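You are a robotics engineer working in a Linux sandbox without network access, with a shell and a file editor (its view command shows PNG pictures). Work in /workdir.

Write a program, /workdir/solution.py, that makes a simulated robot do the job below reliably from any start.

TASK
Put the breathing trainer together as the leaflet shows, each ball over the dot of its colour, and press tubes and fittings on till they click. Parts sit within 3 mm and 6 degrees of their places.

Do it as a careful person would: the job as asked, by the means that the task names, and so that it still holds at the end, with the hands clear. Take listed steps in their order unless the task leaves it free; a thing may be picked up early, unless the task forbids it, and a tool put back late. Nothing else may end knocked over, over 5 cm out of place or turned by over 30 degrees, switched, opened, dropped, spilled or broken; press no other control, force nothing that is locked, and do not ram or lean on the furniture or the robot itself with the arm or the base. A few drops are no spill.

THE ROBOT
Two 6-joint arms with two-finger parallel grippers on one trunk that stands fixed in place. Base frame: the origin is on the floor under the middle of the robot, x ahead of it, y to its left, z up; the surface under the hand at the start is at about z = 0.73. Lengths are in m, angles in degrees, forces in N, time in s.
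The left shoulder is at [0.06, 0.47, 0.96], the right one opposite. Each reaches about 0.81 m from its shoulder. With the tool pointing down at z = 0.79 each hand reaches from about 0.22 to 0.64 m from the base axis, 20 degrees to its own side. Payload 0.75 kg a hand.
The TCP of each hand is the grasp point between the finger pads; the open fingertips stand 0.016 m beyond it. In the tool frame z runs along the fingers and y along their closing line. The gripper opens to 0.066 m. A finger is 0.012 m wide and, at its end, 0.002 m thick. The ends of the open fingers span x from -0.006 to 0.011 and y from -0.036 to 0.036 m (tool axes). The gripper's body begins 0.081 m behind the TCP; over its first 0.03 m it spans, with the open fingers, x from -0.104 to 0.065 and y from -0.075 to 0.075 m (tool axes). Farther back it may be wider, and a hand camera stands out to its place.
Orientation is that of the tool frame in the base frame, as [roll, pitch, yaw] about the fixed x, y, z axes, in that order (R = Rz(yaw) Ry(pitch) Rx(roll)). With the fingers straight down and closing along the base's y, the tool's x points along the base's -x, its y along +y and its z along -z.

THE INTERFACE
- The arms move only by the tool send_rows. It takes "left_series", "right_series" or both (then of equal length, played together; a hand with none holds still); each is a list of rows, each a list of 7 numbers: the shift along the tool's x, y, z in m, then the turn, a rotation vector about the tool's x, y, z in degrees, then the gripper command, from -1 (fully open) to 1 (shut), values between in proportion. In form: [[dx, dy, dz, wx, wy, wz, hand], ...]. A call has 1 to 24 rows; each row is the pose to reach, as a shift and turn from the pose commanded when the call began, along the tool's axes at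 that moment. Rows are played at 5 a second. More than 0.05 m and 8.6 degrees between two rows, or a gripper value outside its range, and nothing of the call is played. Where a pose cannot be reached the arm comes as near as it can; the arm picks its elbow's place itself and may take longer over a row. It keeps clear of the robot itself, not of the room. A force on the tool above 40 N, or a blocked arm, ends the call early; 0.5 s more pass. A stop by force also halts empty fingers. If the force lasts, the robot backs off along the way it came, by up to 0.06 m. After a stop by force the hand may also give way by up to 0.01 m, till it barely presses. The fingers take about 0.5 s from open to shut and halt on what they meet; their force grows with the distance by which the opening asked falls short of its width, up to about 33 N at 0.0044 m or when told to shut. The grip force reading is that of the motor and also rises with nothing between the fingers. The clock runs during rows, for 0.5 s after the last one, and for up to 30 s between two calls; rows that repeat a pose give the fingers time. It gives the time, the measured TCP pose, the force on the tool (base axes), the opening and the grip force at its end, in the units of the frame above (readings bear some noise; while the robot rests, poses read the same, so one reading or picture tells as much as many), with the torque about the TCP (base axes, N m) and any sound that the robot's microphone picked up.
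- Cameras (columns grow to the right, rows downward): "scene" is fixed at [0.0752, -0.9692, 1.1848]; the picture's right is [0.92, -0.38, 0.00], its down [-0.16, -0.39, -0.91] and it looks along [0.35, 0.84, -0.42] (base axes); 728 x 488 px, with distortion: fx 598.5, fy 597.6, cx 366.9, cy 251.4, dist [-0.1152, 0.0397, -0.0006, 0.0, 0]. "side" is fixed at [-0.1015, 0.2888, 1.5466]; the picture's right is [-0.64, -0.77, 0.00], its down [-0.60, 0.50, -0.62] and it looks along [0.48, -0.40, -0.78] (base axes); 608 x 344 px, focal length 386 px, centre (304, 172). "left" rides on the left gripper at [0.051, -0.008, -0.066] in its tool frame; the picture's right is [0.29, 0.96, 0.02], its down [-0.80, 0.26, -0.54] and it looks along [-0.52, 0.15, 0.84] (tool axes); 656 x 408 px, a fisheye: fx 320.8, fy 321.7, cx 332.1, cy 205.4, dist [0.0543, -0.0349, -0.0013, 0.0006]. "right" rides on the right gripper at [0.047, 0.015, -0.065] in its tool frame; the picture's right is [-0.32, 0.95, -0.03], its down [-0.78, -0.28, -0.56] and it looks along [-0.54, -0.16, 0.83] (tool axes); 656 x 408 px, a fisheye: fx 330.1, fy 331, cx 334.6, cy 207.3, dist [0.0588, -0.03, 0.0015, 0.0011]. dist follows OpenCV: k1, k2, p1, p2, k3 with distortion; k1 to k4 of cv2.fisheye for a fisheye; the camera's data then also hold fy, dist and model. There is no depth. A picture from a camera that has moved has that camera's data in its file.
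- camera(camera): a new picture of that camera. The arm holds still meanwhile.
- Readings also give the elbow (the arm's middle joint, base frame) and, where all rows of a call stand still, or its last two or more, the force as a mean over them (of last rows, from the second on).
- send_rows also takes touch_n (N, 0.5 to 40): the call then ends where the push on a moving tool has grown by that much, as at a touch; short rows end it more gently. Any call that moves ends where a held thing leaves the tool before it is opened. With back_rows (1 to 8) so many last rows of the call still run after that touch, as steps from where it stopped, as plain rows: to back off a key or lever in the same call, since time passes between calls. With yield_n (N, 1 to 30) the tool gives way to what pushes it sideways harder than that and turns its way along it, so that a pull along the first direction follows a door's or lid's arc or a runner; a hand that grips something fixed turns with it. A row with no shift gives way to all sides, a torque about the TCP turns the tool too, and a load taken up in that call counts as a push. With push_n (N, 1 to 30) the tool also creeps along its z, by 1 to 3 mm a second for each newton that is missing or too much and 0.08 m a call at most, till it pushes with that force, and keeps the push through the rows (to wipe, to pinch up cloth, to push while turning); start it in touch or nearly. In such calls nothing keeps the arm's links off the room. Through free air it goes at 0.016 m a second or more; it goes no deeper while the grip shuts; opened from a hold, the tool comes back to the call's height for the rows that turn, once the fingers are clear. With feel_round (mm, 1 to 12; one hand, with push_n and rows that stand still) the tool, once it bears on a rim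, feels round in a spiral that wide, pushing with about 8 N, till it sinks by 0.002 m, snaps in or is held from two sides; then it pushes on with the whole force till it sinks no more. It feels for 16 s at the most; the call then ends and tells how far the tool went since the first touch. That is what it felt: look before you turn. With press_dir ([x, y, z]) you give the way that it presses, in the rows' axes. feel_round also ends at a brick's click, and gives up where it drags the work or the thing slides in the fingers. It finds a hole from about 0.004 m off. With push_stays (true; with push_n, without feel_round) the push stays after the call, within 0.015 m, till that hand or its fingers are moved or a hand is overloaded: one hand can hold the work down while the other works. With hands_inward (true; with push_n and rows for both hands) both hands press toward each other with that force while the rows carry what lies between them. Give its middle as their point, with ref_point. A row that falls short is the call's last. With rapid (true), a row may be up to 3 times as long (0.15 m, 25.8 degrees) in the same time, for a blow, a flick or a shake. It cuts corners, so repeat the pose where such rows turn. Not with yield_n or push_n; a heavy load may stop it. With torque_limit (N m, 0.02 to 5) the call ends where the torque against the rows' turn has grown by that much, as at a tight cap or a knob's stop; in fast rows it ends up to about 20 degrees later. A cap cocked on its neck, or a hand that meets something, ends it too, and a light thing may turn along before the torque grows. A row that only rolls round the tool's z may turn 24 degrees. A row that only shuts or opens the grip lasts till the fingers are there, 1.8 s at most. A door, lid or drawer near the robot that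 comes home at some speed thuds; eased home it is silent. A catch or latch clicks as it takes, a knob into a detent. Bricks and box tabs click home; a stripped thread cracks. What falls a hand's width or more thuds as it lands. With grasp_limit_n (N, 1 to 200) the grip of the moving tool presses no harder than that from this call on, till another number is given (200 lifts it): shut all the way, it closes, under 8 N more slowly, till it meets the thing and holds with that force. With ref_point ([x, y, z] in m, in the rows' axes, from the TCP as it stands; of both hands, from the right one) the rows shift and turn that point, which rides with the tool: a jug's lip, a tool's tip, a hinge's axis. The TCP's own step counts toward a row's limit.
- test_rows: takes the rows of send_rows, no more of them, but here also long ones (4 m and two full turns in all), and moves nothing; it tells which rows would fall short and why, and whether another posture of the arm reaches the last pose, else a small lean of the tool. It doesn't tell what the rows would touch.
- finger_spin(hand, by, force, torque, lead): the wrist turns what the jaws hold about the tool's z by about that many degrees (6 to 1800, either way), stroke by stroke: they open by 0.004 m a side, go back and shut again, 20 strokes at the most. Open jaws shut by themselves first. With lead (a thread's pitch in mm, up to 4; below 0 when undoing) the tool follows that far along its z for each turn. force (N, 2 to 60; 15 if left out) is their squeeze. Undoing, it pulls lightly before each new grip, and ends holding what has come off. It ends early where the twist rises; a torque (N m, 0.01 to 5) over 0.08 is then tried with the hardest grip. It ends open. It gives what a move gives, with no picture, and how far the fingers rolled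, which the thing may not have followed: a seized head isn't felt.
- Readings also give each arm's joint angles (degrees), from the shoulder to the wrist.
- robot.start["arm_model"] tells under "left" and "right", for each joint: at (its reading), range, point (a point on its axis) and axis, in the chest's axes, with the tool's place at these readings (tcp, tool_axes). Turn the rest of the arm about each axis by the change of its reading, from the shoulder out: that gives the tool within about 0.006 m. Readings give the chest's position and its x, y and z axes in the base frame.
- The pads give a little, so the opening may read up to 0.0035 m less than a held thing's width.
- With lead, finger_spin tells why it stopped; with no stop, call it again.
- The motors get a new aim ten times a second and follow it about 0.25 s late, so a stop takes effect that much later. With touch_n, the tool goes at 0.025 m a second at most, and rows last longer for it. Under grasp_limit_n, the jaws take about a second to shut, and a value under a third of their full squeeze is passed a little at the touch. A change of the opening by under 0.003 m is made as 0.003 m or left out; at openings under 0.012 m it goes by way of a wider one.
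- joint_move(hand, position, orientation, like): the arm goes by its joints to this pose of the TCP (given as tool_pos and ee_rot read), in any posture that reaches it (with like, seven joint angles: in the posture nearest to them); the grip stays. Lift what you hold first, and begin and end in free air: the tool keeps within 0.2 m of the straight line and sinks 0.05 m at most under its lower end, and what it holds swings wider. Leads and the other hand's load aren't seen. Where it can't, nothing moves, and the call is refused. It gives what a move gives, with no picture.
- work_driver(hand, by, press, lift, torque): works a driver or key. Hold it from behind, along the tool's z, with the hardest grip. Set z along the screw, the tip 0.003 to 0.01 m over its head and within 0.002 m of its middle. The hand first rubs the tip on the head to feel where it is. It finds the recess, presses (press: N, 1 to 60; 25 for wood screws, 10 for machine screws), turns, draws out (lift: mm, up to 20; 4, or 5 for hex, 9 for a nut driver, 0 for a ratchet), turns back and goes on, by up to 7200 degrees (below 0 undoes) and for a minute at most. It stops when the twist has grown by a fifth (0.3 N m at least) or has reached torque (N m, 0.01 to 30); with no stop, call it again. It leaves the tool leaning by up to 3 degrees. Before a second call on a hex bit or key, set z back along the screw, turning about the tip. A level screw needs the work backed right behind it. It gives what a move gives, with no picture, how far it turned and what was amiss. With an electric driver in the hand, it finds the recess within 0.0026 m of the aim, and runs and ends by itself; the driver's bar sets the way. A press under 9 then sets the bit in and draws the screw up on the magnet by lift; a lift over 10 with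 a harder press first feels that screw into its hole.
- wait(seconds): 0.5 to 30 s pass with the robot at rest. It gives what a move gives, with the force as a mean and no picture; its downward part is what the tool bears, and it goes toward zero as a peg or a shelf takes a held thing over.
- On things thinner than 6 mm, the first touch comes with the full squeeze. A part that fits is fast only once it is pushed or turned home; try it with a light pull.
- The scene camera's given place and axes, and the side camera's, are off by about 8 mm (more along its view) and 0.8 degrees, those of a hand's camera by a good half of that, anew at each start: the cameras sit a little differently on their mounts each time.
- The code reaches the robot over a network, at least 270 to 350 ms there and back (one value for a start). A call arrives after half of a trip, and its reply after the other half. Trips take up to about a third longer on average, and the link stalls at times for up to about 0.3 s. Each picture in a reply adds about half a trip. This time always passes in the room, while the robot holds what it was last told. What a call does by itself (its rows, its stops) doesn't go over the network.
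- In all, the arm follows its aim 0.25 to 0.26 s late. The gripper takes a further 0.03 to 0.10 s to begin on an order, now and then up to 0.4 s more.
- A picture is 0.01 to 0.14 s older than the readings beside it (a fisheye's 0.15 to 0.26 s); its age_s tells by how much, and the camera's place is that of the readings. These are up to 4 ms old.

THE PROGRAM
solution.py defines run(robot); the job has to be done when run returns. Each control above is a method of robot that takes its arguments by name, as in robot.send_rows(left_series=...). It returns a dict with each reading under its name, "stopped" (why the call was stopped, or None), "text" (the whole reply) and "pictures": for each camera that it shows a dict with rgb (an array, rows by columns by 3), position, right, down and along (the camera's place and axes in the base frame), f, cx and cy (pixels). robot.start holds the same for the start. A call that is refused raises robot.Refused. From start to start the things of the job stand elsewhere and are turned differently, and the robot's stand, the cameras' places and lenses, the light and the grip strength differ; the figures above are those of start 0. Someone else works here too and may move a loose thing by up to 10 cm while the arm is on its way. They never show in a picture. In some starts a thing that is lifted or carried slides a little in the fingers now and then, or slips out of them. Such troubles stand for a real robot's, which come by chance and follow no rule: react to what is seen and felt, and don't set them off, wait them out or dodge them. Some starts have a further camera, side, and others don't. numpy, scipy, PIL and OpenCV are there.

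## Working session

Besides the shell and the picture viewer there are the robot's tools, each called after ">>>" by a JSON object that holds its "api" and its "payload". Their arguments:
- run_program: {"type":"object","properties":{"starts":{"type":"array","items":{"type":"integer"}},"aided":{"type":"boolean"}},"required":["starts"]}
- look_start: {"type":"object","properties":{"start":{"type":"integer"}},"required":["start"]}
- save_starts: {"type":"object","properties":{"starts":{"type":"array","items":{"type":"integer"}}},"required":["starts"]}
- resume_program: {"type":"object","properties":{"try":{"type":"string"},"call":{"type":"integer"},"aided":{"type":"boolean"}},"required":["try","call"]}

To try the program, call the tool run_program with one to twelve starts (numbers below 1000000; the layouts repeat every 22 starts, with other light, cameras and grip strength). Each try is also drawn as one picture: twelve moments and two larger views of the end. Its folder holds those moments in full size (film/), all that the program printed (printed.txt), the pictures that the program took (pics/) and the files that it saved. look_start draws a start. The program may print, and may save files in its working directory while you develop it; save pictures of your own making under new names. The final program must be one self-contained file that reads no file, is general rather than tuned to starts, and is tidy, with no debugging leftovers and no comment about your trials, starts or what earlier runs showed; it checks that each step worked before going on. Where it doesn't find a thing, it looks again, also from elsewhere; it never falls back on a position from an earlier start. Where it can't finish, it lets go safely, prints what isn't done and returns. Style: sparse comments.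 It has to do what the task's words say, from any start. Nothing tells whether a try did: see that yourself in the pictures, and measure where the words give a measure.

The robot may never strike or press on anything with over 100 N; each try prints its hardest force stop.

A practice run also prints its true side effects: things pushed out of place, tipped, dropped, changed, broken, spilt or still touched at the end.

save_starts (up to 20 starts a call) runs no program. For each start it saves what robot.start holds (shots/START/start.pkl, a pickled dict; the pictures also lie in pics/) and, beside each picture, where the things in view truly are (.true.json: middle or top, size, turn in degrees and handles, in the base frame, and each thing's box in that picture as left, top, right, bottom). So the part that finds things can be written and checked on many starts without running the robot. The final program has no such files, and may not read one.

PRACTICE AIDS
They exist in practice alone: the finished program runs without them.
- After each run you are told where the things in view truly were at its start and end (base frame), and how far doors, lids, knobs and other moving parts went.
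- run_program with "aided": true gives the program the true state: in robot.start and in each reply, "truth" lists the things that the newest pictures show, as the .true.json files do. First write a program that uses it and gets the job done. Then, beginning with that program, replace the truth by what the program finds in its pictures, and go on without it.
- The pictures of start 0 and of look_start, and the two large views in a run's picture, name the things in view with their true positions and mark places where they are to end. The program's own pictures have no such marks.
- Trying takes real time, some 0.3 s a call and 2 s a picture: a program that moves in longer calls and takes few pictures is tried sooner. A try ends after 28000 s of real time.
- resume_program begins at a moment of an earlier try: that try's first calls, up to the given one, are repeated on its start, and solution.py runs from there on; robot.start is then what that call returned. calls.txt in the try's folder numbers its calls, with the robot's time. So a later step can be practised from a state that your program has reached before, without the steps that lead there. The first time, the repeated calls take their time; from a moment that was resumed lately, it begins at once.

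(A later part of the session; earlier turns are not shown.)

>>> {"api": "run_program", "payload": {"starts": [256,259,262,269,272,279,261,264,267,270], "aided": true}}

```text
start 256: the program ran to its end; ended at 1016 s after 608 calls; force stops 0; side effects: none; picture: runs/026_start256/film.png
truly, at the start (base frame, m): breathing trainer base middle [0.448, -0.027, 0.779], turned -85.0 degrees; ball seat middle [0.408, 0.247, 0.739], turned -129.0 degrees; red ball middle [0.284, 0.218, 0.734], turned 121.0 degrees; ball seat middle [0.443, 0.23, 0.739], turned -54.0 degrees; yellow ball middle [0.3, -0.001, 0.734], turned 179.0 degrees; ball seat middle [0.455, 0.093, 0.733], turned -57.0 degrees; green ball middle [0.309, 0.293, 0.74], turned -53.0 degrees; clear tube middle [0.45, 0.304, 0.744], turned -139.0 degrees; clear tube middle [0.528, 0.245, 0.745], turned 80.0 degrees; clear tube middle [0.542, 0.136, 0.745], turned 161.0 degrees; trainer head middle [0.465, -0.239, 0.74], turned -42.0 degrees; round filter middle [0.339, -0.352, 0.747], turned -94.0 degrees; ribbed neck middle [0.318, -0.214, 0.739], turned -63.0 degrees; flat mouthpiece middle [0.283, -0.144, 0.731], turned 121.0 degrees; white tube board middle [0.431, 0.211, 0.729], turned -90.0 degrees; grey fittings board middle [0.416, -0.266, 0.729], turned -85.0 degrees
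truly, at the end (base frame, m): breathing trainer base middle [0.419, -0.002, 0.779], turned 21.0 degrees; ball seat middle [0.471, 0.039, 0.75], turned 133.0 degrees; red ball middle [0.389, 0.008, 0.771], turned -23.0 degrees; ball seat middle [0.43, 0.023, 0.75], turned -50.0 degrees; yellow ball middle [0.43, 0.023, 0.771], turned -164.0 degrees; ball seat middle [0.389, 0.008, 0.75], turned -97.0 degrees; green ball middle [0.471, 0.039, 0.771], turned 44.0 degrees; clear tube middle [0.389, 0.007, 0.788], turned 107.0 degrees; clear tube middle [0.472, 0.039, 0.788], turned 90.0 degrees; clear tube middle [0.431, 0.023, 0.788], turned 55.0 degrees; trainer head middle [0.413, 0.016, 0.84], turned 21.0 degrees; round filter middle [0.375, -0.047, 0.766], turned -149.0 degrees; ribbed neck middle [0.375, -0.047, 0.807], turned -115.0 degrees; flat mouthpiece middle [0.375, -0.047, 0.852], turned -159.0 degrees; filter cap middle [0.559, -0.534, 0.743], turned -97.0 degrees; knurled air nozzle middle [0.55, -0.603, 0.744], turned -97.0 degrees
The trainer is put together.

start 259: the program ran to its end; ended at 1119 s after 656 calls; force stops 0; side effects: none; picture: runs/026_start259/film.png
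truly, at the start (base frame, m): breathing trainer base middle [0.529, -0.038, 0.795], turned -19.0 degrees; ball seat middle [0.487, 0.332, 0.748], turned 9.0 degrees; red ball middle [0.569, 0.302, 0.755], turned -60.0 degrees; ball seat middle [0.429, 0.175, 0.754], turned -20.0 degrees; yellow ball middle [0.391, 0.118, 0.755], turned -58.0 degrees; ball seat middle [0.483, 0.097, 0.748], turned 38.0 degrees; green ball middle [0.452, 0.241, 0.755], turned -116.0 degrees; clear tube middle [0.325, 0.377, 0.754], turned -91.0 degrees; clear tube middle [0.345, 0.243, 0.76], turned 85.0 degrees; clear tube middle [0.623, 0.289, 0.754], turned 2.0 degrees; trainer head middle [0.544, -0.355, 0.754], turned 62.0 degrees; round filter middle [0.502, -0.231, 0.762], turned 175.0 degrees; ribbed neck middle [0.391, -0.304, 0.754], turned 142.0 degrees; flat mouthpiece middle [0.337, -0.266, 0.747], turned 130.0 degrees; white tube board middle [0.452, 0.209, 0.744], turned -85.0 degrees; grey fittings board middle [0.497, -0.243, 0.743], turned -100.0 degrees
truly, at the end (base frame, m): breathing trainer base middle [0.387, -0.053, 0.798], turned 53.0 degrees; ball seat middle [0.385, -0.027, 0.767], turned 74.0 degrees; red ball middle [0.356, -0.062, 0.788], turned -80.0 degrees; ball seat middle [0.358, -0.063, 0.767], turned -30.0 degrees; yellow ball middle [0.384, -0.026, 0.788], turned -29.0 degrees; ball seat middle [0.412, 0.01, 0.767], turned 89.0 degrees; green ball middle [0.411, 0.01, 0.788], turned 74.0 degrees; clear tube middle [0.383, -0.025, 0.806], turned -163.0 degrees; clear tube middle [0.355, -0.061, 0.806], turned 113.0 degrees; clear tube middle [0.41, 0.011, 0.806], turned 84.0 degrees; trainer head middle [0.368, -0.039, 0.859], turned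 53.0 degrees; round filter middle [0.374, -0.118, 0.787], turned 168.0 degrees; ribbed neck middle [0.372, -0.116, 0.829], turned -96.0 degrees; flat mouthpiece middle [0.409, -0.404, 0.746], turned 33.0 degrees; muslin cloth middle [0.563, 0.452, 0.759], its own corners [[0.583, 0.462, 0.737], [0.558, 0.341, 0.737], [0.637, 0.407, 0.737], [0.554, 0.577, 0.737]], 25% lying open; knurled air nozzle middle [0.619, -0.453, 0.756], turned -134.0 degrees
Not done: mouthpiece, final check (the base is not in sight).

start 262: the program ran to its end; ended at 1002 s after 609 calls; force stops 0; side effects: none; picture: runs/026_start262/film.png
truly, at the start (base frame, m): breathing trainer base middle [0.486, -0.052, 0.783], turned -127.0 degrees; ball seat middle [0.266, 0.306, 0.738], turned -131.0 degrees; red ball middle [0.303, 0.2, 0.744], turned 53.0 degrees; ball seat middle [0.36, 0.192, 0.743], turned -156.0 degrees; yellow ball middle [0.326, 0.153, 0.744], turned 149.0 degrees; ball seat middle [0.469, 0.109, 0.743], turned -124.0 degrees; green ball middle [0.331, 0.301, 0.739], turned 125.0 degrees; clear tube middle [0.523, 0.244, 0.749], turned -179.0 degrees; clear tube middle [0.389, 0.298, 0.747], turned 37.0 degrees; clear tube middle [0.589, 0.254, 0.743], turned -122.0 degrees; trainer head middle [0.481, -0.279, 0.744], turned 91.0 degrees; round filter middle [0.322, -0.389, 0.751], turned -104.0 degrees; ribbed neck middle [0.316, -0.334, 0.744], turned 102.0 degrees; flat mouthpiece middle [0.271, -0.254, 0.736], turned -174.0 degrees; white tube board middle [0.414, 0.188, 0.734], turned -86.0 degrees; grey fittings board middle [0.425, -0.302, 0.733], turned -77.0 degrees
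truly, at the end (base frame, m): breathing trainer base middle [0.346, -0.038, 0.783], turned 22.0 degrees; ball seat middle [0.396, 0.002, 0.755], turned 54.0 degrees; red ball middle [0.316, -0.03, 0.774], turned 1.0 degrees; ball seat middle [0.316, -0.03, 0.755], turned -105.0 degrees; yellow ball middle [0.357, -0.014, 0.774], turned 2.0 degrees; ball seat middle [0.357, -0.014, 0.755], turned -73.0 degrees; green ball middle [0.396, 0.002, 0.774], turned -25.0 degrees; clear tube middle [0.356, -0.014, 0.792], turned 72.0 degrees; clear tube middle [0.316, -0.03, 0.792], turned 41.0 degrees; clear tube middle [0.397, 0.002, 0.792], turned 66.0 degrees; trainer head middle [0.339, -0.021, 0.843], turned 21.0 degrees; round filter middle [0.303, -0.084, 0.77], turned 111.0 degrees; ribbed neck middle [0.303, -0.084, 0.81], turned -84.0 degrees; flat mouthpiece middle [0.303, -0.082, 0.855], turned -159.0 degrees; muslin cloth middle [0.536, 0.441, 0.749], its own corners [[0.557, 0.451, 0.728], [0.528, 0.33, 0.728], [0.609, 0.394, 0.728], [0.531, 0.567, 0.728]], 25% lying open; filter cap middle [0.578, -0.524, 0.748], turned -87.0 degrees
The trainer is put together.

start 269: the program ran to its end; ended at 1136 s after 683 calls; force stops 0; side effects: none; picture: runs/026_start269/film.png
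truly, at the start (base frame, m): breathing trainer base middle [0.422, -0.078, 0.796], turned 24.0 degrees; ball seat middle [0.387, 0.256, 0.753], turned -143.0 degrees; red ball middle [0.364, 0.112, 0.756], turned -117.0 degrees; ball seat middle [0.439, 0.191, 0.755], turned 29.0 degrees; yellow ball middle [0.356, 0.15, 0.758], turned 156.0 degrees; ball seat middle [0.401, 0.034, 0.752], turned 71.0 degrees; green ball middle [0.3, 0.255, 0.75], turned -61.0 degrees; clear tube middle [0.549, 0.287, 0.756], turned -120.0 degrees; clear tube middle [0.436, 0.13, 0.761], turned 63.0 degrees; clear tube middle [0.603, 0.14, 0.759], turned -69.0 degrees; trainer head middle [0.278, -0.35, 0.756], turned 94.0 degrees; round filter middle [0.37, -0.384, 0.763], turned -44.0 degrees; ribbed neck middle [0.405, -0.324, 0.756], turned -16.0 degrees; flat mouthpiece middle [0.439, -0.331, 0.753], turned -12.0 degrees; white tube board middle [0.443, 0.14, 0.746], turned -97.0 degrees; grey fittings board middle [0.376, -0.309, 0.745], turned -80.0 degrees
truly, at the end (base frame, m): breathing trainer base middle [0.326, -0.072, 0.796], turned 58.0 degrees; ball seat middle [0.319, -0.046, 0.767], turned 79.0 degrees; red ball middle [0.296, -0.083, 0.787], turned -148.0 degrees; ball seat middle [0.342, -0.007, 0.767], turned -61.0 degrees; yellow ball middle [0.319, -0.046, 0.787], turned 5.0 degrees; ball seat middle [0.296, -0.083, 0.767], turned 88.0 degrees; green ball middle [0.342, -0.007, 0.787], turned 41.0 degrees; clear tube middle [0.319, -0.045, 0.805], turned -58.0 degrees; clear tube middle [0.343, -0.007, 0.805], turned 75.0 degrees; clear tube middle [0.296, -0.083, 0.805], turned 48.0 degrees; trainer head middle [0.309, -0.062, 0.858], turned 59.0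 degrees; round filter middle [0.318, -0.136, 0.783], turned -2.0 degrees; ribbed neck middle [0.318, -0.136, 0.824], turned 11.0 degrees; flat mouthpiece middle [0.318, -0.136, 0.87], turned -119.0 degrees; filter cap middle [0.496, -0.605, 0.758], turned -105.0 degrees; felt filter middle [0.513, -0.543, 0.755], turned -105.0 degrees
The trainer is put together.

start 272: the program ran to its end; ended at 1044 s after 630 calls; force stops 0; side effects: none; picture: runs/026_start272/film.png
truly, at the start (base frame, m): breathing trainer base middle [0.375, -0.128, 0.785], turned 131.0 degrees; ball seat middle [0.257, 0.166, 0.739], turned -123.0 degrees; red ball middle [0.423, 0.181, 0.746], turned 79.0 degrees; ball seat middle [0.351, 0.196, 0.745], turned -47.0 degrees; yellow ball middle [0.304, 0.007, 0.74], turned -149.0 degrees; ball seat middle [0.396, 0.037, 0.745], turned 88.0 degrees; green ball middle [0.407, 0.228, 0.74], turned 151.0 degrees; clear tube middle [0.521, 0.236, 0.746], turned 74.0 degrees; clear tube middle [0.431, 0.111, 0.751], turned 158.0 degrees; clear tube middle [0.476, 0.044, 0.782], turned 26.0 degrees; trainer head middle [0.406, -0.353, 0.746], turned 83.0 degrees; round filter middle [0.315, -0.268, 0.753], turned -124.0 degrees; ribbed neck middle [0.33, -0.355, 0.746], turned -111.0 degrees; flat mouthpiece middle [0.251, -0.404, 0.746], turned 84.0 degrees; white tube board middle [0.399, 0.117, 0.736], turned -97.0 degrees; breathing trainer leaflet middle [0.626, -0.183, 0.862], turned -100.0 degrees
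truly, at the end (base frame, m): breathing trainer base middle [0.32, -0.082, 0.785], turned 29.0 degrees; ball seat middle [0.366, -0.035, 0.757], turned 26.0 degrees; red ball middle [0.29, -0.078, 0.776], turned 8.0 degrees; ball seat middle [0.328, -0.057, 0.757], turned 80.0 degrees; yellow ball middle [0.328, -0.057, 0.776], turned -35.0 degrees; ball seat middle [0.29, -0.078, 0.757], turned -77.0 degrees; green ball middle [0.366, -0.035, 0.776], turned 173.0 degrees; clear tube middle [0.366, -0.035, 0.794], turned -154.0 degrees; clear tube middle [0.328, -0.056, 0.794], turned 54.0 degrees; clear tube middle [0.29, -0.077, 0.794], turned -34.0 degrees; trainer head middle [0.311, -0.065, 0.845], turned 30.0 degrees; round filter middle [0.284, -0.133, 0.772], turned -110.0 degrees; ribbed neck middle [0.284, -0.133, 0.812], turned -14.0 degrees; flat mouthpiece middle [0.284, -0.131, 0.857], turned -150.0 degrees; filter cap middle [0.482, -0.622, 0.748], turned -111.0 degrees; felt filter middle [0.504, -0.563, 0.745], turned -111.0 degrees
The trainer is put together.

start 279: the program ran to its end; ended at 1024 s after 628 calls; force stops 0; side effects: none; picture: runs/026_start279/film.png
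truly, at the start (base frame, m): breathing trainer base middle [0.454, -0.053, 0.782], turned 48.0 degrees; ball seat middle [0.448, 0.288, 0.735], turned 137.0 degrees; red ball middle [0.328, 0.186, 0.742], turned 17.0 degrees; ball seat middle [0.466, 0.18, 0.741], turned 125.0 degrees; yellow ball middle [0.287, 0.06, 0.736], turned 107.0 degrees; ball seat middle [0.469, 0.104, 0.741], turned 109.0 degrees; green ball middle [0.33, 0.228, 0.742], turned 83.0 degrees; clear tube middle [0.509, 0.255, 0.746], turned -22.0 degrees; clear tube middle [0.423, 0.225, 0.747], turned -63.0 degrees; clear tube middle [0.587, 0.167, 0.745], turned -99.0 degrees; trainer head middle [0.448, -0.382, 0.742], turned 95.0 degrees; round filter middle [0.306, -0.421, 0.749], turned -127.0 degrees; ribbed neck middle [0.333, -0.212, 0.739], turned 89.0 degrees; flat mouthpiece middle [0.384, -0.355, 0.739], turned 0.0 degrees; white tube board middle [0.443, 0.166, 0.731], turned -90.0 degrees; grey fittings board middle [0.412, -0.325, 0.731], turned -87.0 degrees
truly, at the end (base frame, m): breathing trainer base middle [0.372, -0.042, 0.782], turned 28.0 degrees; ball seat middle [0.341, -0.036, 0.753], turned 91.0 degrees; red ball middle [0.341, -0.036, 0.773], turned -169.0 degrees; ball seat middle [0.38, -0.016, 0.753], turned 95.0 degrees; yellow ball middle [0.38, -0.016, 0.773], turned 37.0 degrees; ball seat middle [0.42, 0.005, 0.753], turned 48.0 degrees; green ball middle [0.42, 0.005, 0.773], turned -107.0 degrees; clear tube middle [0.38, -0.016, 0.791], turned 70.0 degrees; clear tube middle [0.419, 0.005, 0.791], turned 63.0 degrees; clear tube middle [0.341, -0.037, 0.791], turned 55.0 degrees; trainer head middle [0.363, -0.025, 0.843], turned 29.0 degrees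; round filter middle [0.333, -0.093, 0.768], turned 125.0 degrees; ribbed neck middle [0.333, -0.093, 0.81], turned -32.0 degrees; flat mouthpiece middle [0.333, -0.093, 0.855], turned -152.0 degrees; felt filter middle [0.535, -0.582, 0.74], turned -45.0 degrees; jet cone middle [0.578, -0.539, 0.749], turned -45.0 degrees
The trainer is put together.

start 261: the program ran to its end; ended at 996 s after 605 calls; force stops 0; side effects: none; picture: runs/026_start261/film.png
truly, at the start (base frame, m): breathing trainer base middle [0.446, -0.083, 0.791], turned 11.0 degrees; ball seat middle [0.318, 0.256, 0.745], turned -56.0 degrees; red ball middle [0.308, 0.136, 0.746], turned 92.0 degrees; ball seat middle [0.414, 0.254, 0.745], turned 43.0 degrees; yellow ball middle [0.296, 0.029, 0.746], turned 72.0 degrees; ball seat middle [0.432, 0.05, 0.751], turned 148.0 degrees; green ball middle [0.471, 0.155, 0.752], turned -157.0 degrees; clear tube middle [0.555, 0.174, 0.788], turned 34.0 degrees; clear tube middle [0.545, 0.112, 0.788], turned -48.0 degrees; clear tube middle [0.661, 0.215, 0.751], turned -124.0 degrees; trainer head middle [0.482, -0.38, 0.752], turned 46.0 degrees; round filter middle [0.43, -0.268, 0.758], turned -30.0 degrees; ribbed neck middle [0.276, -0.217, 0.745], turned 20.0 degrees; flat mouthpiece middle [0.296, -0.441, 0.743], turned -108.0 degrees; white tube board middle [0.46, 0.127, 0.741], turned -100.0 degrees; grey fittings board middle [0.436, -0.327, 0.741], turned -92.0 degrees
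truly, at the end (base frame, m): breathing trainer base middle [0.358, -0.059, 0.791], turned 32.0 degrees; ball seat middle [0.402, -0.01, 0.762], turned 139.0 degrees; red ball middle [0.327, -0.056, 0.782], turned -1.0 degrees; ball seat middle [0.364, -0.033, 0.762], turned -74.0 degrees; yellow ball middle [0.364, -0.033, 0.782], turned -97.0 degrees; ball seat middle [0.327, -0.056, 0.762], turned 93.0 degrees; green ball middle [0.402, -0.01, 0.782], turned 76.0 degrees; clear tube middle [0.327, -0.056, 0.8], turned 1.0 degrees; clear tube middle [0.364, -0.033, 0.8], turned -92.0 degrees; clear tube middle [0.402, -0.009, 0.8], turned -26.0 degrees; trainer head middle [0.348, -0.043, 0.851], turned 31.0 degrees; round filter middle [0.324, -0.112, 0.778], turned -148.0 degrees; ribbed neck middle [0.324, -0.112, 0.818], turned -118.0 degrees; flat mouthpiece middle [0.324, -0.112, 0.863], turned -147.0 degrees; filter cap middle [0.505, -0.595, 0.753], turned -92.0 degrees; felt filter middle [0.507, -0.533, 0.751], turned -92.0 degrees
The trainer is put together.

start 264: the program ran to its end; ended at 1048 s after 629 calls; force stops 0; side effects: none; picture: runs/026_start264/film.png
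truly, at the start (base frame, m): breathing trainer base middle [0.386, -0.19, 0.785], turned -176.0 degrees; ball seat middle [0.427, 0.029, 0.745], turned 6.0 degrees; red ball middle [0.373, 0.015, 0.746], turned -85.0 degrees; ball seat middle [0.275, 0.154, 0.74], turned -77.0 degrees; yellow ball middle [0.261, -0.069, 0.741], turned 150.0 degrees; ball seat middle [0.362, -0.075, 0.74], turned -167.0 degrees; green ball middle [0.499, 0.119, 0.746], turned 168.0 degrees; clear tube middle [0.45, 0.146, 0.748], turned -24.0 degrees; clear tube middle [0.384, 0.095, 0.751], turned -126.0 degrees; clear tube middle [0.586, 0.101, 0.745], turned -60.0 degrees; trainer head middle [0.424, -0.453, 0.746], turned 118.0 degrees; round filter middle [0.295, -0.449, 0.753], turned 65.0 degrees; ribbed neck middle [0.243, -0.498, 0.745], turned -163.0 degrees; flat mouthpiece middle [0.37, -0.499, 0.744], turned -28.0 degrees; white tube board middle [0.414, 0.038, 0.736], turned -94.0 degrees; muslin cloth middle [0.563, 0.26, 0.752], its own corners [[0.584, 0.267, 0.73], [0.539, 0.151, 0.73], [0.628, 0.204, 0.73], [0.574, 0.386, 0.73]], 25% lying open
truly, at the end (base frame, m): breathing trainer base middle [0.329, -0.163, 0.785], turned 18.0 degrees; ball seat middle [0.341, -0.14, 0.757], turned 159.0 degrees; red ball middle [0.3, -0.152, 0.776], turned 95.0 degrees; ball seat middle [0.382, -0.126, 0.757], turned 1.0 degrees; yellow ball middle [0.341, -0.14, 0.776], turned 135.0 degrees; ball seat middle [0.3, -0.152, 0.757], turned -87.0 degrees; green ball middle [0.382, -0.126, 0.776], turned -49.0 degrees; clear tube middle [0.3, -0.153, 0.793], turned 73.0 degrees; clear tube middle [0.382, -0.127, 0.793], turned 82.0 degrees; clear tube middle [0.341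, -0.14, 0.793], turned 76.0 degrees; trainer head middle [0.323, -0.145, 0.844], turned 18.0 degrees; round filter middle [0.284, -0.205, 0.772], turned -67.0 degrees; ribbed neck middle [0.284, -0.205, 0.811], turned -61.0 degrees; flat mouthpiece middle [0.284, -0.205, 0.855], turned -163.0 degrees; grey fittings board middle [0.371, -0.443, 0.736], turned -88.0 degrees; felt filter middle [0.434, -0.673, 0.746], turned -84.0 degrees
The trainer is put together.

start 267: the program ran to its end; ended at 1063 s after 621 calls; force stops 0; side effects: none; picture: runs/026_start267/film.png
truly, at the start (base frame, m): breathing trainer base middle [0.418, -0.069, 0.785], turned 171.0 degrees; ball seat middle [0.42, 0.168, 0.746], turned -87.0 degrees; red ball middle [0.409, 0.236, 0.741], turned -117.0 degrees; ball seat middle [0.484, 0.188, 0.746], turned -76.0 degrees; yellow ball middle [0.36, 0.063, 0.747], turned 55.0 degrees; ball seat middle [0.463, 0.023, 0.74], turned -38.0 degrees; green ball middle [0.33, 0.136, 0.741], turned -149.0 degrees; clear tube middle [0.449, 0.132, 0.751], turned 24.0 degrees; clear tube middle [0.553, 0.138, 0.782], turned -30.0 degrees; clear tube middle [0.644, 0.211, 0.746], turned -19.0 degrees; trainer head middle [0.531, -0.302, 0.747], turned 106.0 degrees; round filter middle [0.392, -0.38, 0.753], turned 166.0 degrees; ribbed neck middle [0.432, -0.462, 0.743], turned -161.0 degrees; flat mouthpiece middle [0.375, -0.247, 0.738], turned 113.0 degrees; white tube board middle [0.469, 0.132, 0.736], turned -86.0 degrees
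truly, at the end (base frame, m): breathing trainer base middle [0.408, -0.073, 0.785], turned 57.0 degrees; ball seat middle [0.403, -0.047, 0.757], turned -45.0 degrees; red ball middle [0.379, -0.083, 0.776], turned 113.0 degrees; ball seat middle [0.379, -0.083, 0.757], turned -158.0 degrees; yellow ball middle [0.403, -0.047, 0.776], turned -40.0 degrees; ball seat middle [0.426, -0.012, 0.757], turned -24.0 degrees; green ball middle [0.426, -0.012, 0.776], turned -4.0 degrees; clear tube middle [0.403, -0.047, 0.793], turned 84.0 degrees; clear tube middle [0.379, -0.083, 0.793], turned -47.0 degrees; clear tube middle [0.427, -0.012, 0.793], turned 116.0 degrees; trainer head middle [0.393, -0.063, 0.844], turned 56.0 degrees; round filter middle [0.399, -0.134, 0.772], turned 43.0 degrees; ribbed neck middle [0.399, -0.134, 0.812], turned -98.0 degrees; flat mouthpiece middle [0.399, -0.135, 0.856], turned 56.0 degrees; felt filter middle [0.583, -0.582, 0.746], turned -73.0 degrees; grey fittings board middle [0.499, -0.356, 0.736], turned -97.0 degrees
The trainer is put together.

start 270: the program ran to its end; ended at 1012 s after 615 calls; force stops 0; side effects: none; picture: runs/026_start270/film.png
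truly, at the start (base frame, m): breathing trainer base middle [0.484, -0.077, 0.777], turned -51.0 degrees; ball seat middle [0.385, 0.223, 0.738], turned 129.0 degrees; red ball middle [0.444, 0.138, 0.739], turned -78.0 degrees; ball seat middle [0.326, 0.249, 0.732], turned 78.0 degrees; yellow ball middle [0.351, 0.104, 0.739], turned 16.0 degrees; ball seat middle [0.458, 0.071, 0.738], turned 132.0 degrees; green ball middle [0.336, 0.174, 0.739], turned -107.0 degrees; clear tube middle [0.473, 0.265, 0.738], turned 93.0 degrees; clear tube middle [0.502, 0.162, 0.743], turned -147.0 degrees; clear tube middle [0.645, 0.197, 0.738], turned -164.0 degrees; trainer head middle [0.354, -0.4, 0.738], turned 82.0 degrees; round filter middle [0.28, -0.282, 0.745], turned -141.0 degrees; ribbed neck middle [0.463, -0.247, 0.738], turned -114.0 degrees; flat mouthpiece middle [0.303, -0.379, 0.736], turned 154.0 degrees; grey fittings board middle [0.389, -0.312, 0.728], turned -110.0 degrees; white tube board middle [0.458, 0.137, 0.728], turned -93.0 degrees
truly, at the end (base frame, m): breathing trainer base middle [0.373, -0.054, 0.777], turned 29.0 degrees; ball seat middle [0.38, -0.029, 0.749], turned 143.0 degrees; red ball middle [0.343, -0.05, 0.769], turned 105.0 degrees; ball seat middle [0.418, -0.008, 0.749], turned 154.0 degrees; yellow ball middle [0.38, -0.029, 0.769], turned 78.0 degrees; ball seat middle [0.343, -0.05, 0.749], turned 27.0 degrees; green ball middle [0.418, -0.008, 0.769], turned 2.0 degrees; clear tube middle [0.418, -0.007, 0.786], turned 105.0 degrees; clear tube middle [0.381, -0.028, 0.786], turned 77.0 degrees; clear tube middle [0.343, -0.05, 0.786], turned 59.0 degrees; trainer head middle [0.364, -0.038, 0.837], turned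 30.0 degrees; round filter middle [0.337, -0.104, 0.764], turned 9.0 degrees; ribbed neck middle [0.337, -0.104, 0.804], turned -145.0 degrees; flat mouthpiece middle [0.337, -0.104, 0.849], turned -151.0 degrees; filter cap middle [0.477, -0.585, 0.741], turned -99.0 degrees; felt filter middle [0.488, -0.52, 0.737], turned -99.0 degrees
The trainer is put together.
```

```bash
cd /workdir/dev; for s in 256 259 262 269 272 279 261 264 267 270; do echo "== $s"; python rep.py 026_start$s stuck,aside | cut -c1-200 | head -30; done
```

```text
== 256
448 stuck 0 TUBE [ 1.8  0.1 11.4] lean 71
== 259
115 STOPPED stopped in row 2 (right hand): the force on the tool changed by as much as was asked; the 
819 stuck 0 MOUTHPIECE [-0.1 -0.7  6.5] lean 60
844 attempt mouthpiece 1 the base is no longer there ['insert', 'align']
879 attempt mouthpiece 2 the base is not in sight ['regain', 'find_base']
910 attempt mouthpiece 3 the base is not in sight ['regain', 'find_base']
941 attempt mouthpiece 4 the base is not in sight ['regain', 'find_base']
972 attempt mouthpiece 5 the base is not in sight ['regain', 'find_base']
1003 attempt mouthpiece 6 the base is not in sight ['regain', 'find_base']
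1034 attempt mouthpiece 7 the base is not in sight ['regain', 'find_base']
1065 aside 20.8
1073 STOPPED stopped in row 2 (right hand): the force on the tool changed by as much as was asked; the 
== 262
799 STOPPED stopped in row 4 (right hand): the force on the tool changed by as much as was asked; the 
808 aside 2.1
== 269
105 STOPPED stopped in row 7 (right hand): the held thing left the tool; the commanded pose is now the
106 note the part slipped out of the fingers
226 STOPPED stopped in row 3 (right hand): the force on the tool changed by as much as was asked; the 
== 272
117 STOPPED stopped in row 3 (right hand): the force on the tool changed by as much as was asked; the 
406 stuck 0 TUBE [ 0.6 -0.3 10.3] lean 60
== 279
115 STOPPED stopped in row 3 (right hand): the force on the tool changed by as much as was asked; the 
191 attempt seat for the yellow ball 1 something is in the way of the fingers ['fetch', 'pick']
== 261
116 STOPPED stopped in row 3 (right hand): the force on the tool changed by as much as was asked; the 
156 STOPPED stopped in row 4 (left hand): the held thing left the tool; the commanded pose is now the 
157 attempt seat for the red ball 1 the part slipped out of the fingers ['insert', 'lower', 'glide', 'play', 'check_grip']
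== 264
117 STOPPED stopped in row 3 (right hand): the force on the tool changed by as much as was asked; the 
324 stuck 0 TUBE [ 1.3 -0.2 10.3] lean 61
773 aside 1.6
== 267
117 STOPPED stopped in row 3 (right hand): the force on the tool changed by as much as was asked; the 
328 stuck 0 TUBE [-0.3 -2.6 10.8] lean 21
444 STOPPED stopped in row 3 (left hand): the force on the tool changed by as much as was asked; the c
== 270
281 attempt tube for the red ball 1 the part is no longer there ['fetch', 'pick', 'sight_part']
```

View /workdir/runs/026_start259/film.png

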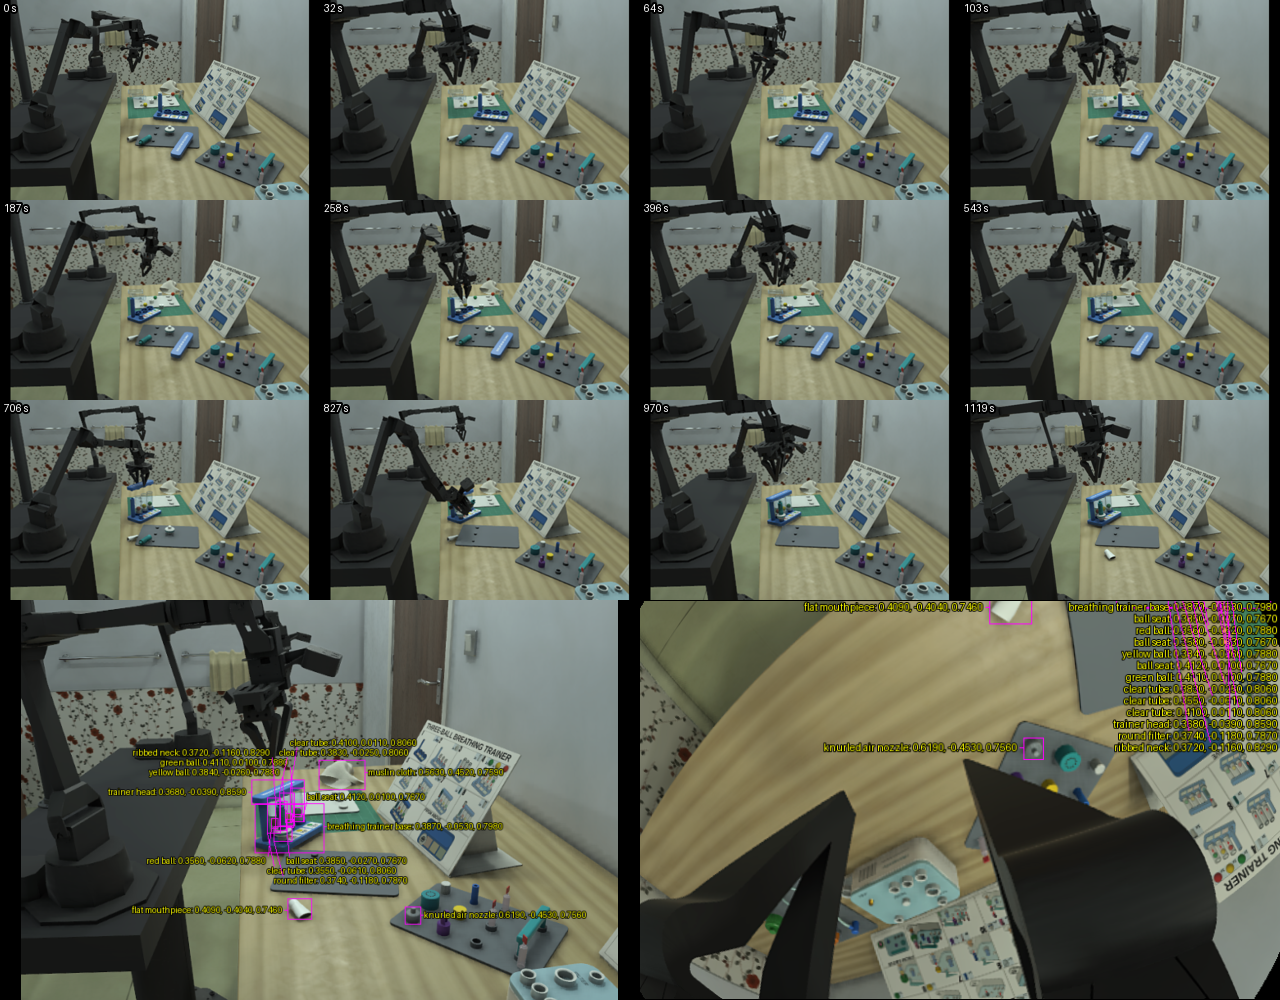

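```bash
cd /workdir/dev; python rep.py 026_start259 marks,truth,calls 795 880 | cut -c1-230
```

```text
795    joint_move r (370,-82,905) gap 20.4 [-4.6 -3.8  0.4] 
798 held r MOUTHPIECE 0.51 0.48 [ 0.4  0.4 -0.7] [1.9 0.6 1.1] 
799 base r BASE 0.56 261.0 [ 0.3  0.1 -0.4] [0.6 0.2 0.4] 
800 joint r MOUTHPIECE [-0.3  0.2  0. ] [-0.4 -0.6  0.1] 8/12
801   TRUTH send_rows mouthpiece(371,-78,890) t0 y-161
801    send_rows r (370,-82,874) gap 20.4 [-5.1 -2.5  1.1] 
804 held r MOUTHPIECE 0.62 0.62 [ 0.1  0.  -0.5] [ 0.8 -0.7  0.3] 
805 base r BASE 0.49 353.0 [-0.2  0.7  0. ] [ 0.1 -0.  -0.2] 
806    joint_move l (363,5,943) gap 66.0 [-2.6  3.9  0.8] 
809 base l BASE 0.55 271.0 [ 0.1 -0.2  0.3] [-0.6 -0.3 -0.2] 
810 joint r MOUTHPIECE [-0.7  0.9  0.1] [-0.1  0.1 -1. ] 10/12 10/19
811   TRUTH send_rows mouthpiece(371,-79,883) t1 y-159
811    send_rows r (371,-83,866) gap 20.2 [-4.5 -3.5  0.4] 
812 peck 0 MOUTHPIECE [ 0.5  0.1 13.5] lean 60
813   TRUTH send_rows mouthpiece(371,-78,879) t1 y-159
813    send_rows r (371,-83,862) gap 20.2 [ 0.8 -0.2  2.4] 
814    send_rows r (371,-82,861) gap 20.2 [-5.5 -4.7  7.4] 
815    send_rows r (371,-82,860) gap 20.2 [ 0.9 -0.4  2.8] 
816   TRUTH send_rows mouthpiece(371,-78,876) t1 y-160
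816    send_rows r (371,-83,860) gap 20.2 [ 1.  -2.5  7.3] 
817   TRUTH send_rows base(390,-17,795) t0 y48 seat(388,11,766) t0 y71 yellow(388,11,786) t150 y-121 seat(419,44,766) t0 y86 green(419,44,786) t159 y-162 tube(389,11,804) t180 y-168 tube(358,-23,804) t180 y108 tube(420,44,804) t18
817    send_rows r (371,-84,859) gap 20.2 [-0.5 -1.6  4.9] 
818    send_rows r (371,-84,859) gap 20.2 [-1.3 -4.4  9.2] 
819 stuck 0 MOUTHPIECE [-0.1 -0.7  6.5] lean 60
820   TRUTH send_rows base(389,-21,800) t4 y48 seat(387,5,769) t4 y72 red(357,-27,792) t106 y76 seat(358,-28,771) t4 y-42 yellow(387,7,790) t151 y-119 seat(418,39,767) t4 y87 green(418,40,788) t157 y-161 tube(388,8,808) t176 y-168
820    send_rows r (370,-84,868) gap 20.2 [ 1.2 -0.1 -5.8] 
823 held r MOUTHPIECE 0.57 0.56 [ 0.1  0.1 -0.2] [0.3 0.8 0.1] 
824 base r BASE 0.28 331.0 [-1.1 -2.9  2.3] [-0.8 -0.3 -2.4] 
825   TRUTH wait mouthpiece(370,-80,886) t1 y-159
827 base l BASE 0.27 268.0 [-0.6 -2.5  4.1] [-0.8 -0.5 -0.5] 
828    joint_move l (359,10,1060) gap 66.0 [ 1.3 -0.6 -1.7] 
829    joint_move l (291,-66,1018) gap 66.0 [0.1 1.3 2. ] 
830    joint_move l (290,-64,896) gap 66.0 [0.1 4.2 0.5] 
833 base l BASE 0.28 475.0 [ 5.8 -4.2  1.6] [-1.1 -0.6  1. ] 
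834    joint_move l (290,-65,898) gap 66.0 [0.  4.7 1.7] 
837 base l BASE 0.19 487.0 [ 2.9 -5.7  0.8] [-0.9 -0.8 -2.2] 
838    joint_move l (291,-66,1019) gap 66.0 [-0.1 -0.6 -2.3] 
839    joint_move l (360,9,1060) gap 66.0 [ 3.3 -3.2  0.6] 
840    joint_move l (365,3,946) gap 66.0 [-0.2 -0.4  0.6] 
843 base l BASE 0.28 261.0 [-1.  -2.3  4.2] [-0.8 -0.4 -0.2] 
844 attempt mouthpiece 1 the base is no longer there ['insert', 'align']
845   TRUTH send_rows base(396,-60,804) t5 y51 seat(391,-31,776) t5 y75 red(362,-69,798) t154 y72 seat(362,-67,777) t5 y-34 yellow(394,-34,799) t79 y-31 seat(419,4,776) t5 y87 green(421,3,800) t160 y173 tube(394,-33,815) t175 y-16
845    send_rows r (371,-82,915) gap 20.2 [ 0.6  0.7 -2.3] 
846   TRUTH send_rows base(387,-53,798) t4 y53 seat(385,-27,767) t4 y74 red(356,-62,788) t156 y-80 seat(358,-63,767) t4 y-30 yellow(384,-26,788) t57 y-29 seat(412,10,767) t4 y89 green(411,10,788) t166 y74 tube(383,-25,806) t176 y-
846    send_rows r (400,-504,1079) gap 20.2 [ 3.5 -1.2  1.7] 
847   TRUTH send_rows mouthpiece(390,-533,1083) t54 y58
847    send_rows r (380,-534,1089) gap 20.2 [ 3.3 -1.1  2.3] 
848    joint_move r (380,-534,1089) gap 20.2 [ 4.  -0.7  1.1] 
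849    joint_move l (387,40,1009) gap 66.0 [ 1.5 -0.5 -2.3] 
852 base l BASE 0.12 318.0 [ -6.1 -11.7   0.6] [-0.7 -0.4  3.3] 
853 base l BASE 0.30 293.0 [-5.1 -8.9 -1.2] [ 0.2  0.2 -2.3] 
854 base l BASE 0.10 531.0 [-14.2   8.3   0.8] [ 0.   0.1 -4.2] 
855 base l BASE 0.16 275.0 [ 3.2  1.4 -0.3] [-0.   0.  -0.5] 
856 base l BASE 0.17 432.0 [0.4 0.1 0.4] [-0.1 -0.1 -2.7] 
857 base l BASE 0.30 293.0 [ 0.9  0.1 -1.2] [ 0.2  0.2 -2.3] 
858 base l BASE 0.07 467.0 [-3.2 -2.7 -0.7] [-0.  0.  9.] 
859    joint_move l (282,15,992) gap 66.0 [-2.   4.1 -1.4] 
862 base l BASE 0.18 399.0 [14.5 -8.5  2.2] [-0.8 -0.6  2.9] 
863 base l BASE 0.37 406.0 [ 2.4 -3.   2.5] [-0.  -0.3 -2.4] 
864 base l BASE 0.12 554.0 [-1.3  1.2  0. ] [-0.   0.   1.8] 
865 base l BASE 0.11 423.0 [-0.6  2.8  0.4] [-0.1  0.   1.9] 
866 base l BASE 0.37 406.0 [ 2.4 -3.   2.5] [-0.  -0.3 -2.4] 
867 base l BASE 0.21 593.0 [-2.9  2.2  0.8] [-0.4 -0.3  2.4] 
868 base l BASE 0.17 381.0 [17.4 -9.4 -0.5] [-0.1 -0.1 -4.1] 
869    joint_move l (435,107,981) gap 66.0 [-0.1  0.9  0.9] 
872 base l BASE 0.14 355.0 [ 0.7 10.1  0.5] [-0.7 -0.5  4. ] 
873 base l BASE 0.35 398.0 [-8.8 11.8  0.9] [-0.  -0.2 -2.3] 
874 base l BASE 0.23 363.0 [-14.5  -4.2   0.3] [-0.2 -0.2 -3. ] 
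875 base l BASE 0.10 601.0 [-3.3 -0.8  0.4] [-0.1 -0.1 -2.8] 
876 base l BASE 0.18 478.0 [ -7.2 -10.9   0.8] [-0.1 -0.1 -2.7] 
877 base l BASE 0.23 366.0 [ -9.2 -13.1   1. ] [-0.1 -0.1 -2.6] 
878 base l BASE 0.35 398.0 [ -8.8 -12.2   0.9] [-0.  -0.2 -2.3] 
879 attempt mouthpiece 2 the base is not in sight ['regain', 'find_base']
880    joint_move l (386,40,1010) gap 66.0 [ 1.3 -1.1 -1.9] 
```

```bash
cd /workdir; cat src/c_arm.py
```

```text
# ---------------------------------------------------------------- one arm

# For each joint, in degrees: sag per N m, play, play per N m, bias, and the error of the reckoned command.
FRICTION = np.array([[0, 0.14, 0.11, 0.8, 0.8, 0], [0.12, 0.3, 0.1, 0.15, 0.2, 0.15], [0, 0.06, 0.06, 0.3, 0.4, 0],
                     [0] * 6, [0] * 6]).T * DEG
FRICTION_SPREAD = np.array([[0, 0.015, 0.03, 0.3, 0.3, 0], [0.05, 0.1, 0.08, 0.08, 0.08, 0.08], [0, 0.015, 0.02, 0.2, 0.2, 0],
                            [0.08] * 6, [0] * 6]).T * DEG
JITTER = np.array([0.55 * MM] * 3 + [0.15 * DEG] * 3)
FINGERTIP = np.array([3.7, 0, 17.3]) * MM
WIDEST = 0.066


class Arm:
    """Poses are those of the point between the fingertips, corrected by the calibration."""

    def __init__(self, robot, side):
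        self.robot, self.side = robot, side
        start, model = robot.start, robot.start["arm_model"][side]
        up = np.sign(model["axis"][0][2])
        self.mirror = np.array([up, 1, 1, up, 1, up])
        self.shoulder = shift(np.add(model["point"][1], start["chest position"]))
        self.rest = np.array([0.2 * np.sign(self.shoulder[1, 3]), -0.2, 1.7, 0, 1.5, 0])
        self.calibrate(np.zeros(24))
        self.heading, self.friction, self.doubt = np.ones(6), FRICTION.copy(), np.eye(5) * FRICTION_SPREAD[:, None] ** 2
        self.jaw, self.held, self.looks, self.clicks = -1.0, None, [], 0
        self.note(start)
        self.command = self.q.copy()
        self.eye = inv(self.shoulder @ chain(self.q)[2] @ shift(FINGERTIP)) @ camera_frame(start["pictures"][side])

    def calibrate(self, x):
        self.offset, self.flex = x[:6], x[6:12]
        self.root, self.tip = self.shoulder @ from_twist(x[12:18]), shift(FINGERTIP) @ from_twist(x[18:24])

    def pose(self, q=None):
        q = self.q if q is None else q
        return self.root @ chain(q + self.offset + self.flex * gravity_load(q))[2] @ self.tip

    def postures(self, T):
        q = postures(inv(self.root) @ T @ inv(self.tip)) - self.offset
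        return q - self.flex * gravity_load(q)

    def solve(self, T, like=None):
        like = self.q if like is None else like
        Q = like + wrap(self.postures(T) - like)
        return Q[np.argmin(np.abs(Q - like).sum(-1))]

    def outward(self, point, ahead, across):
        """A level vector given along and across the reach to a point."""
        out = unit((point - self.shoulder[:3, 3]) * [1, 1, 0])
        return ahead * out + across * np.cross(EZ, out)

    def note(self, reply):
        get = lambda key: np.array(reply[self.side + "_" + key], float)
        read = frame(Rotation.from_euler("xyz", get("ee_rot"), degrees=True).as_matrix(), get("tool_pos"))
        joints = np.delete(get("joint angles"), 2) * DEG * self.mirror
        q = nearest_posture(inv(self.shoulder) @ read, joints)
        self.q = q if np.abs(q - joints).max() < 2 * DEG else joints
        self.gap, self.force = float(get("finger_gap")), get("ft_force")
        self.stopped = reply["stopped"] or "out of reach" in reply["text"]
        self.clicks += any(word in str(reply.get("heard")) for word in ("snap", "click"))

    def check_grip(self):
        if self.held and self.gap < 7 * MM:
            self.held = None
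            raise Trouble("the part slipped out of the fingers")

    @staticmethod
    def terms(q, heading):
        load = gravity_load(q)
        return np.c_[load, -heading, -heading * np.abs(load), np.ones((6, 2))]

    def lag(self, q, heading):
        """How far the joints come to rest from their command."""
        return (self.terms(q, heading) * self.friction).sum(1)

    def learn(self, moved):
        """Kalman update of the friction of the joints that moved."""
        terms = self.terms(self.q, self.heading)
        gain = np.einsum("jab,jb->ja", self.doubt, terms) * moved[:, None]
        variance = (gain * terms).sum(1) + np.square(inv(jacobian(self.q)) * JITTER).sum(1) + (0.08 * DEG) ** 2
        limit = 3 * np.sqrt(variance)
        miss = np.clip(self.q - self.command - self.lag(self.q, self.heading), -limit, limit)
        self.friction += gain * (miss / variance)[:, None]
        self.doubt -= gain[:, None] * gain[:, :, None] / variance[:, None, None]

    def reckon(self, command, doubt):
        self.friction[:, 4] = self.doubt[:, 4] = self.doubt[:, :, 4] = 0
        self.doubt[:, 4, 4] = doubt ** 2
        self.command = self.q - self.lag(self.q, self.heading) if command is None else command

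    def sweep(self, q):
        """Turns all joints evenly to a posture, by rows; true unless it was stopped."""
        self.heading = np.where(np.abs(q - self.q) > 0.5 * DEG, np.sign(q - self.q), self.heading)
        path = np.linspace(self.command, q - self.lag(q, self.heading), 400)
        steps = to_twist(inv(chain(path[:-1])[2]) @ chain(path[1:])[2])
        gone = np.cumsum(np.max([norm(steps[:, :3], axis=1) / (38 * MM), norm(steps[:, 3:], axis=1) / (7 * DEG),
                                 np.abs(np.diff(path, axis=0)).max(1) / (10 * DEG)], 0))
        n = int(gone[-1]) + 4
        pace = np.minimum(np.minimum(np.arange(1, n + 1), np.arange(n, 0, -1)), 3).cumsum()
        return self.play(path[1:][np.searchsorted(gone, gone[-1] * (pace / pace[-1]))])

    def swing(self, q):
        moved = np.abs(q - self.q) > 0.5 * DEG
        heading = np.where(moved, np.sign(q - self.q), self.heading)
        command = q - self.lag(q, heading) + self.friction[:, 4]
        T = self.shoulder @ chain(command)[2]
        self.note(self.robot.joint_move(
            hand=self.side, position=T[:3, 3].tolist(), like=np.insert(command * self.mirror / DEG, 2, 0).tolist(),
            orientation=Rotation.from_matrix(T[:3, :3]).as_euler("xyz", degrees=True).tolist()))
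        self.heading = heading
        self.reckon(command, 0.08 * DEG)
        if not self.stopped:
            self.learn(moved)
        self.check_grip()

    def play(self, commands, **options):
        """Sends joint commands as rows; true if they all ran."""
        for first in range(0, len(commands), 24):
            part = np.array(commands[first:first + 24])
            rows = to_twist(inv(chain(self.command)[2]) @ chain(part)[2])
            rows = np.column_stack([rows[:, :3], rows[:, 3:] / DEG, np.full(len(rows), self.jaw)])
            self.note(self.robot.send_rows(**{self.side + "_series": rows.tolist()}, **options))
            self.command = part[-1]
            if self.stopped:
                self.reckon(None, 0.4 * DEG)
                break
        self.check_grip()
        return not self.stopped

    def glide(self, T, speed=0.08, free=True, **options):
        """Straight move with the joints' play taken up beforehand; true unless it was stopped."""
        A = self.pose()
        d = to_twist(inv(A) @ T)
        n = int(np.ceil(max(norm(d[:3]) / (0.2 * speed), norm(d[3:]) / (5 * DEG), 1)))
        u = np.arange(1, n + 1) / n
        path = [self.q]
        for k in u + 0.7 * u * (1 - u):
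            path.append(self.solve(A @ from_twist(d * k), path[-1]))
        path = np.array(path)
        if not np.isfinite(path).all():
            raise Trouble("out of reach")
        moved = np.abs(path - self.q).max(0) > 0.03 * DEG
        commands = []
        for a, b in zip(path, path[1:]):
            heading = np.where(moved & (np.abs(b - a) > 0.02 * DEG / n), np.sign(b - a), self.heading)
            if not commands and (heading != self.heading).any():
                commands.append(np.where(heading != self.heading, a - self.lag(a, 0.7 * heading), self.command))
            commands.append(np.where(moved, b - self.lag(b, heading), self.command))
            self.heading = heading
        done = self.play(commands + commands[-1:], **options)
        if done and free:
            self.learn(np.abs(self.q - path[0]) > 0.15 * DEG)
        return done

    def lower(self, T, tolerance):
        """Comes down to a pose, never back up, until it is near enough sideways."""
        for spare in (1.5, 0.5, -0.5):
            if not self.glide(shift(0, 0, spare * MM) @ T):
                raise Trouble("a move was stopped")
            if norm((self.pose() - T)[:2, 3]) < tolerance:
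                break

    def rise(self, height):
        """Straight up, as far as the arm can."""
        for h in np.linspace(height, 0, 4, endpoint=False):
            if np.isfinite(self.solve(raised(self.pose(), h + 5 * MM))).all():
                return self.glide(raised(self.pose(), h), speed=0.05)

    def open(self, gap):
        jaw = float(np.clip(1 - 2 * gap / WIDEST, -1, 1))
        if jaw != self.jaw:
            self.jaw = jaw
            self.play([self.command] * 3)

    def bearing(self, q, point, force):
        """The command that keeps a posture while the hand bears down on a point, given in its frame."""
        lever = jacobian(q, apply(self.tip, point))[2]
        self.heading = np.eye(6)[1]
        return q - self.lag(q, self.heading) - self.friction[:, 0] * force * lever

    def sway(self, T, point, radius, force):
        """Moves a point round in small circles, mostly from the wrist, while it bears down lightly."""
        q = self.solve(T)
        play = self.lag(q, np.zeros(6)) - self.lag(q, np.ones(6))
        ease = np.array([1, 0.02, 0.3, 2, 2, 2])
        J = jacobian(q, apply(self.tip, point)) * np.outer([1, 1, 0.5, 0.04, 0.04, 0.04], ease)
        turns = ease[:, None] * np.linalg.solve(J.T @ J + 0.003 * np.eye(6), J.T)[:, :2]
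        turns *= (radius + np.clip(play / (norm(turns, axis=1) + 1e-9), 0, radius))[:, None]
        t = np.arange(1, 24) * np.pi / 4
        circles = np.interp(t, [0, 2 * np.pi, 4 * np.pi, t[-2]], [0.3, 1, 1, 0]) * [np.cos(t), np.sin(t)]
        self.play(self.bearing(q, point, force) + (turns @ circles).T)

    def sink(self, T, point, radii=(2 * MM, 3.5 * MM)):
        """Lets a held part down to a pose in small steps, swaying it where it catches; gives how far above it ends."""
        radii = list(radii)
        for _ in range(12):
            aim = max((self.pose() - T)[2, 3] - 6.5 * MM, -1.5 * MM)
            self.glide(raised(T, aim), speed=0.015, free=False)
            height = (self.pose() - T)[2, 3]
            if height < 3.5 * MM and aim < 0:
                break
            if height > aim + 3.5 * MM:
                if not radii:
                    break
                self.sway(raised(T, height), point, radii.pop(0), 1.2)
        return height

    def press(self, point):
        """Bears down harder and harder until it clicks, then eases off; true if it clicked."""
        def ramp(command):
            return self.play([self.command + (command - self.command) * u for u in (0.33, 0.66, 1, 1, 1)])

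        start, clicks, gone = self.pose(), self.clicks, np.zeros(3)
        for force in (9, 16, 22, 26, 30, 33, 36):
            ran = ramp(self.bearing(self.solve(raised(start, min(gone[2] + MM, 0))), point, force))
            gone = (self.pose() - start)[:3, 3]
            mark_('force', F=force, force=self.force, off=gone, clicks=self.clicks - clicks)
            if not ran or self.clicks > clicks or norm(self.force) > 32 or norm(gone) > 8 * MM:
                break
        ramp(self.bearing(self.q, point, 0))
        return self.clicks > clicks
```

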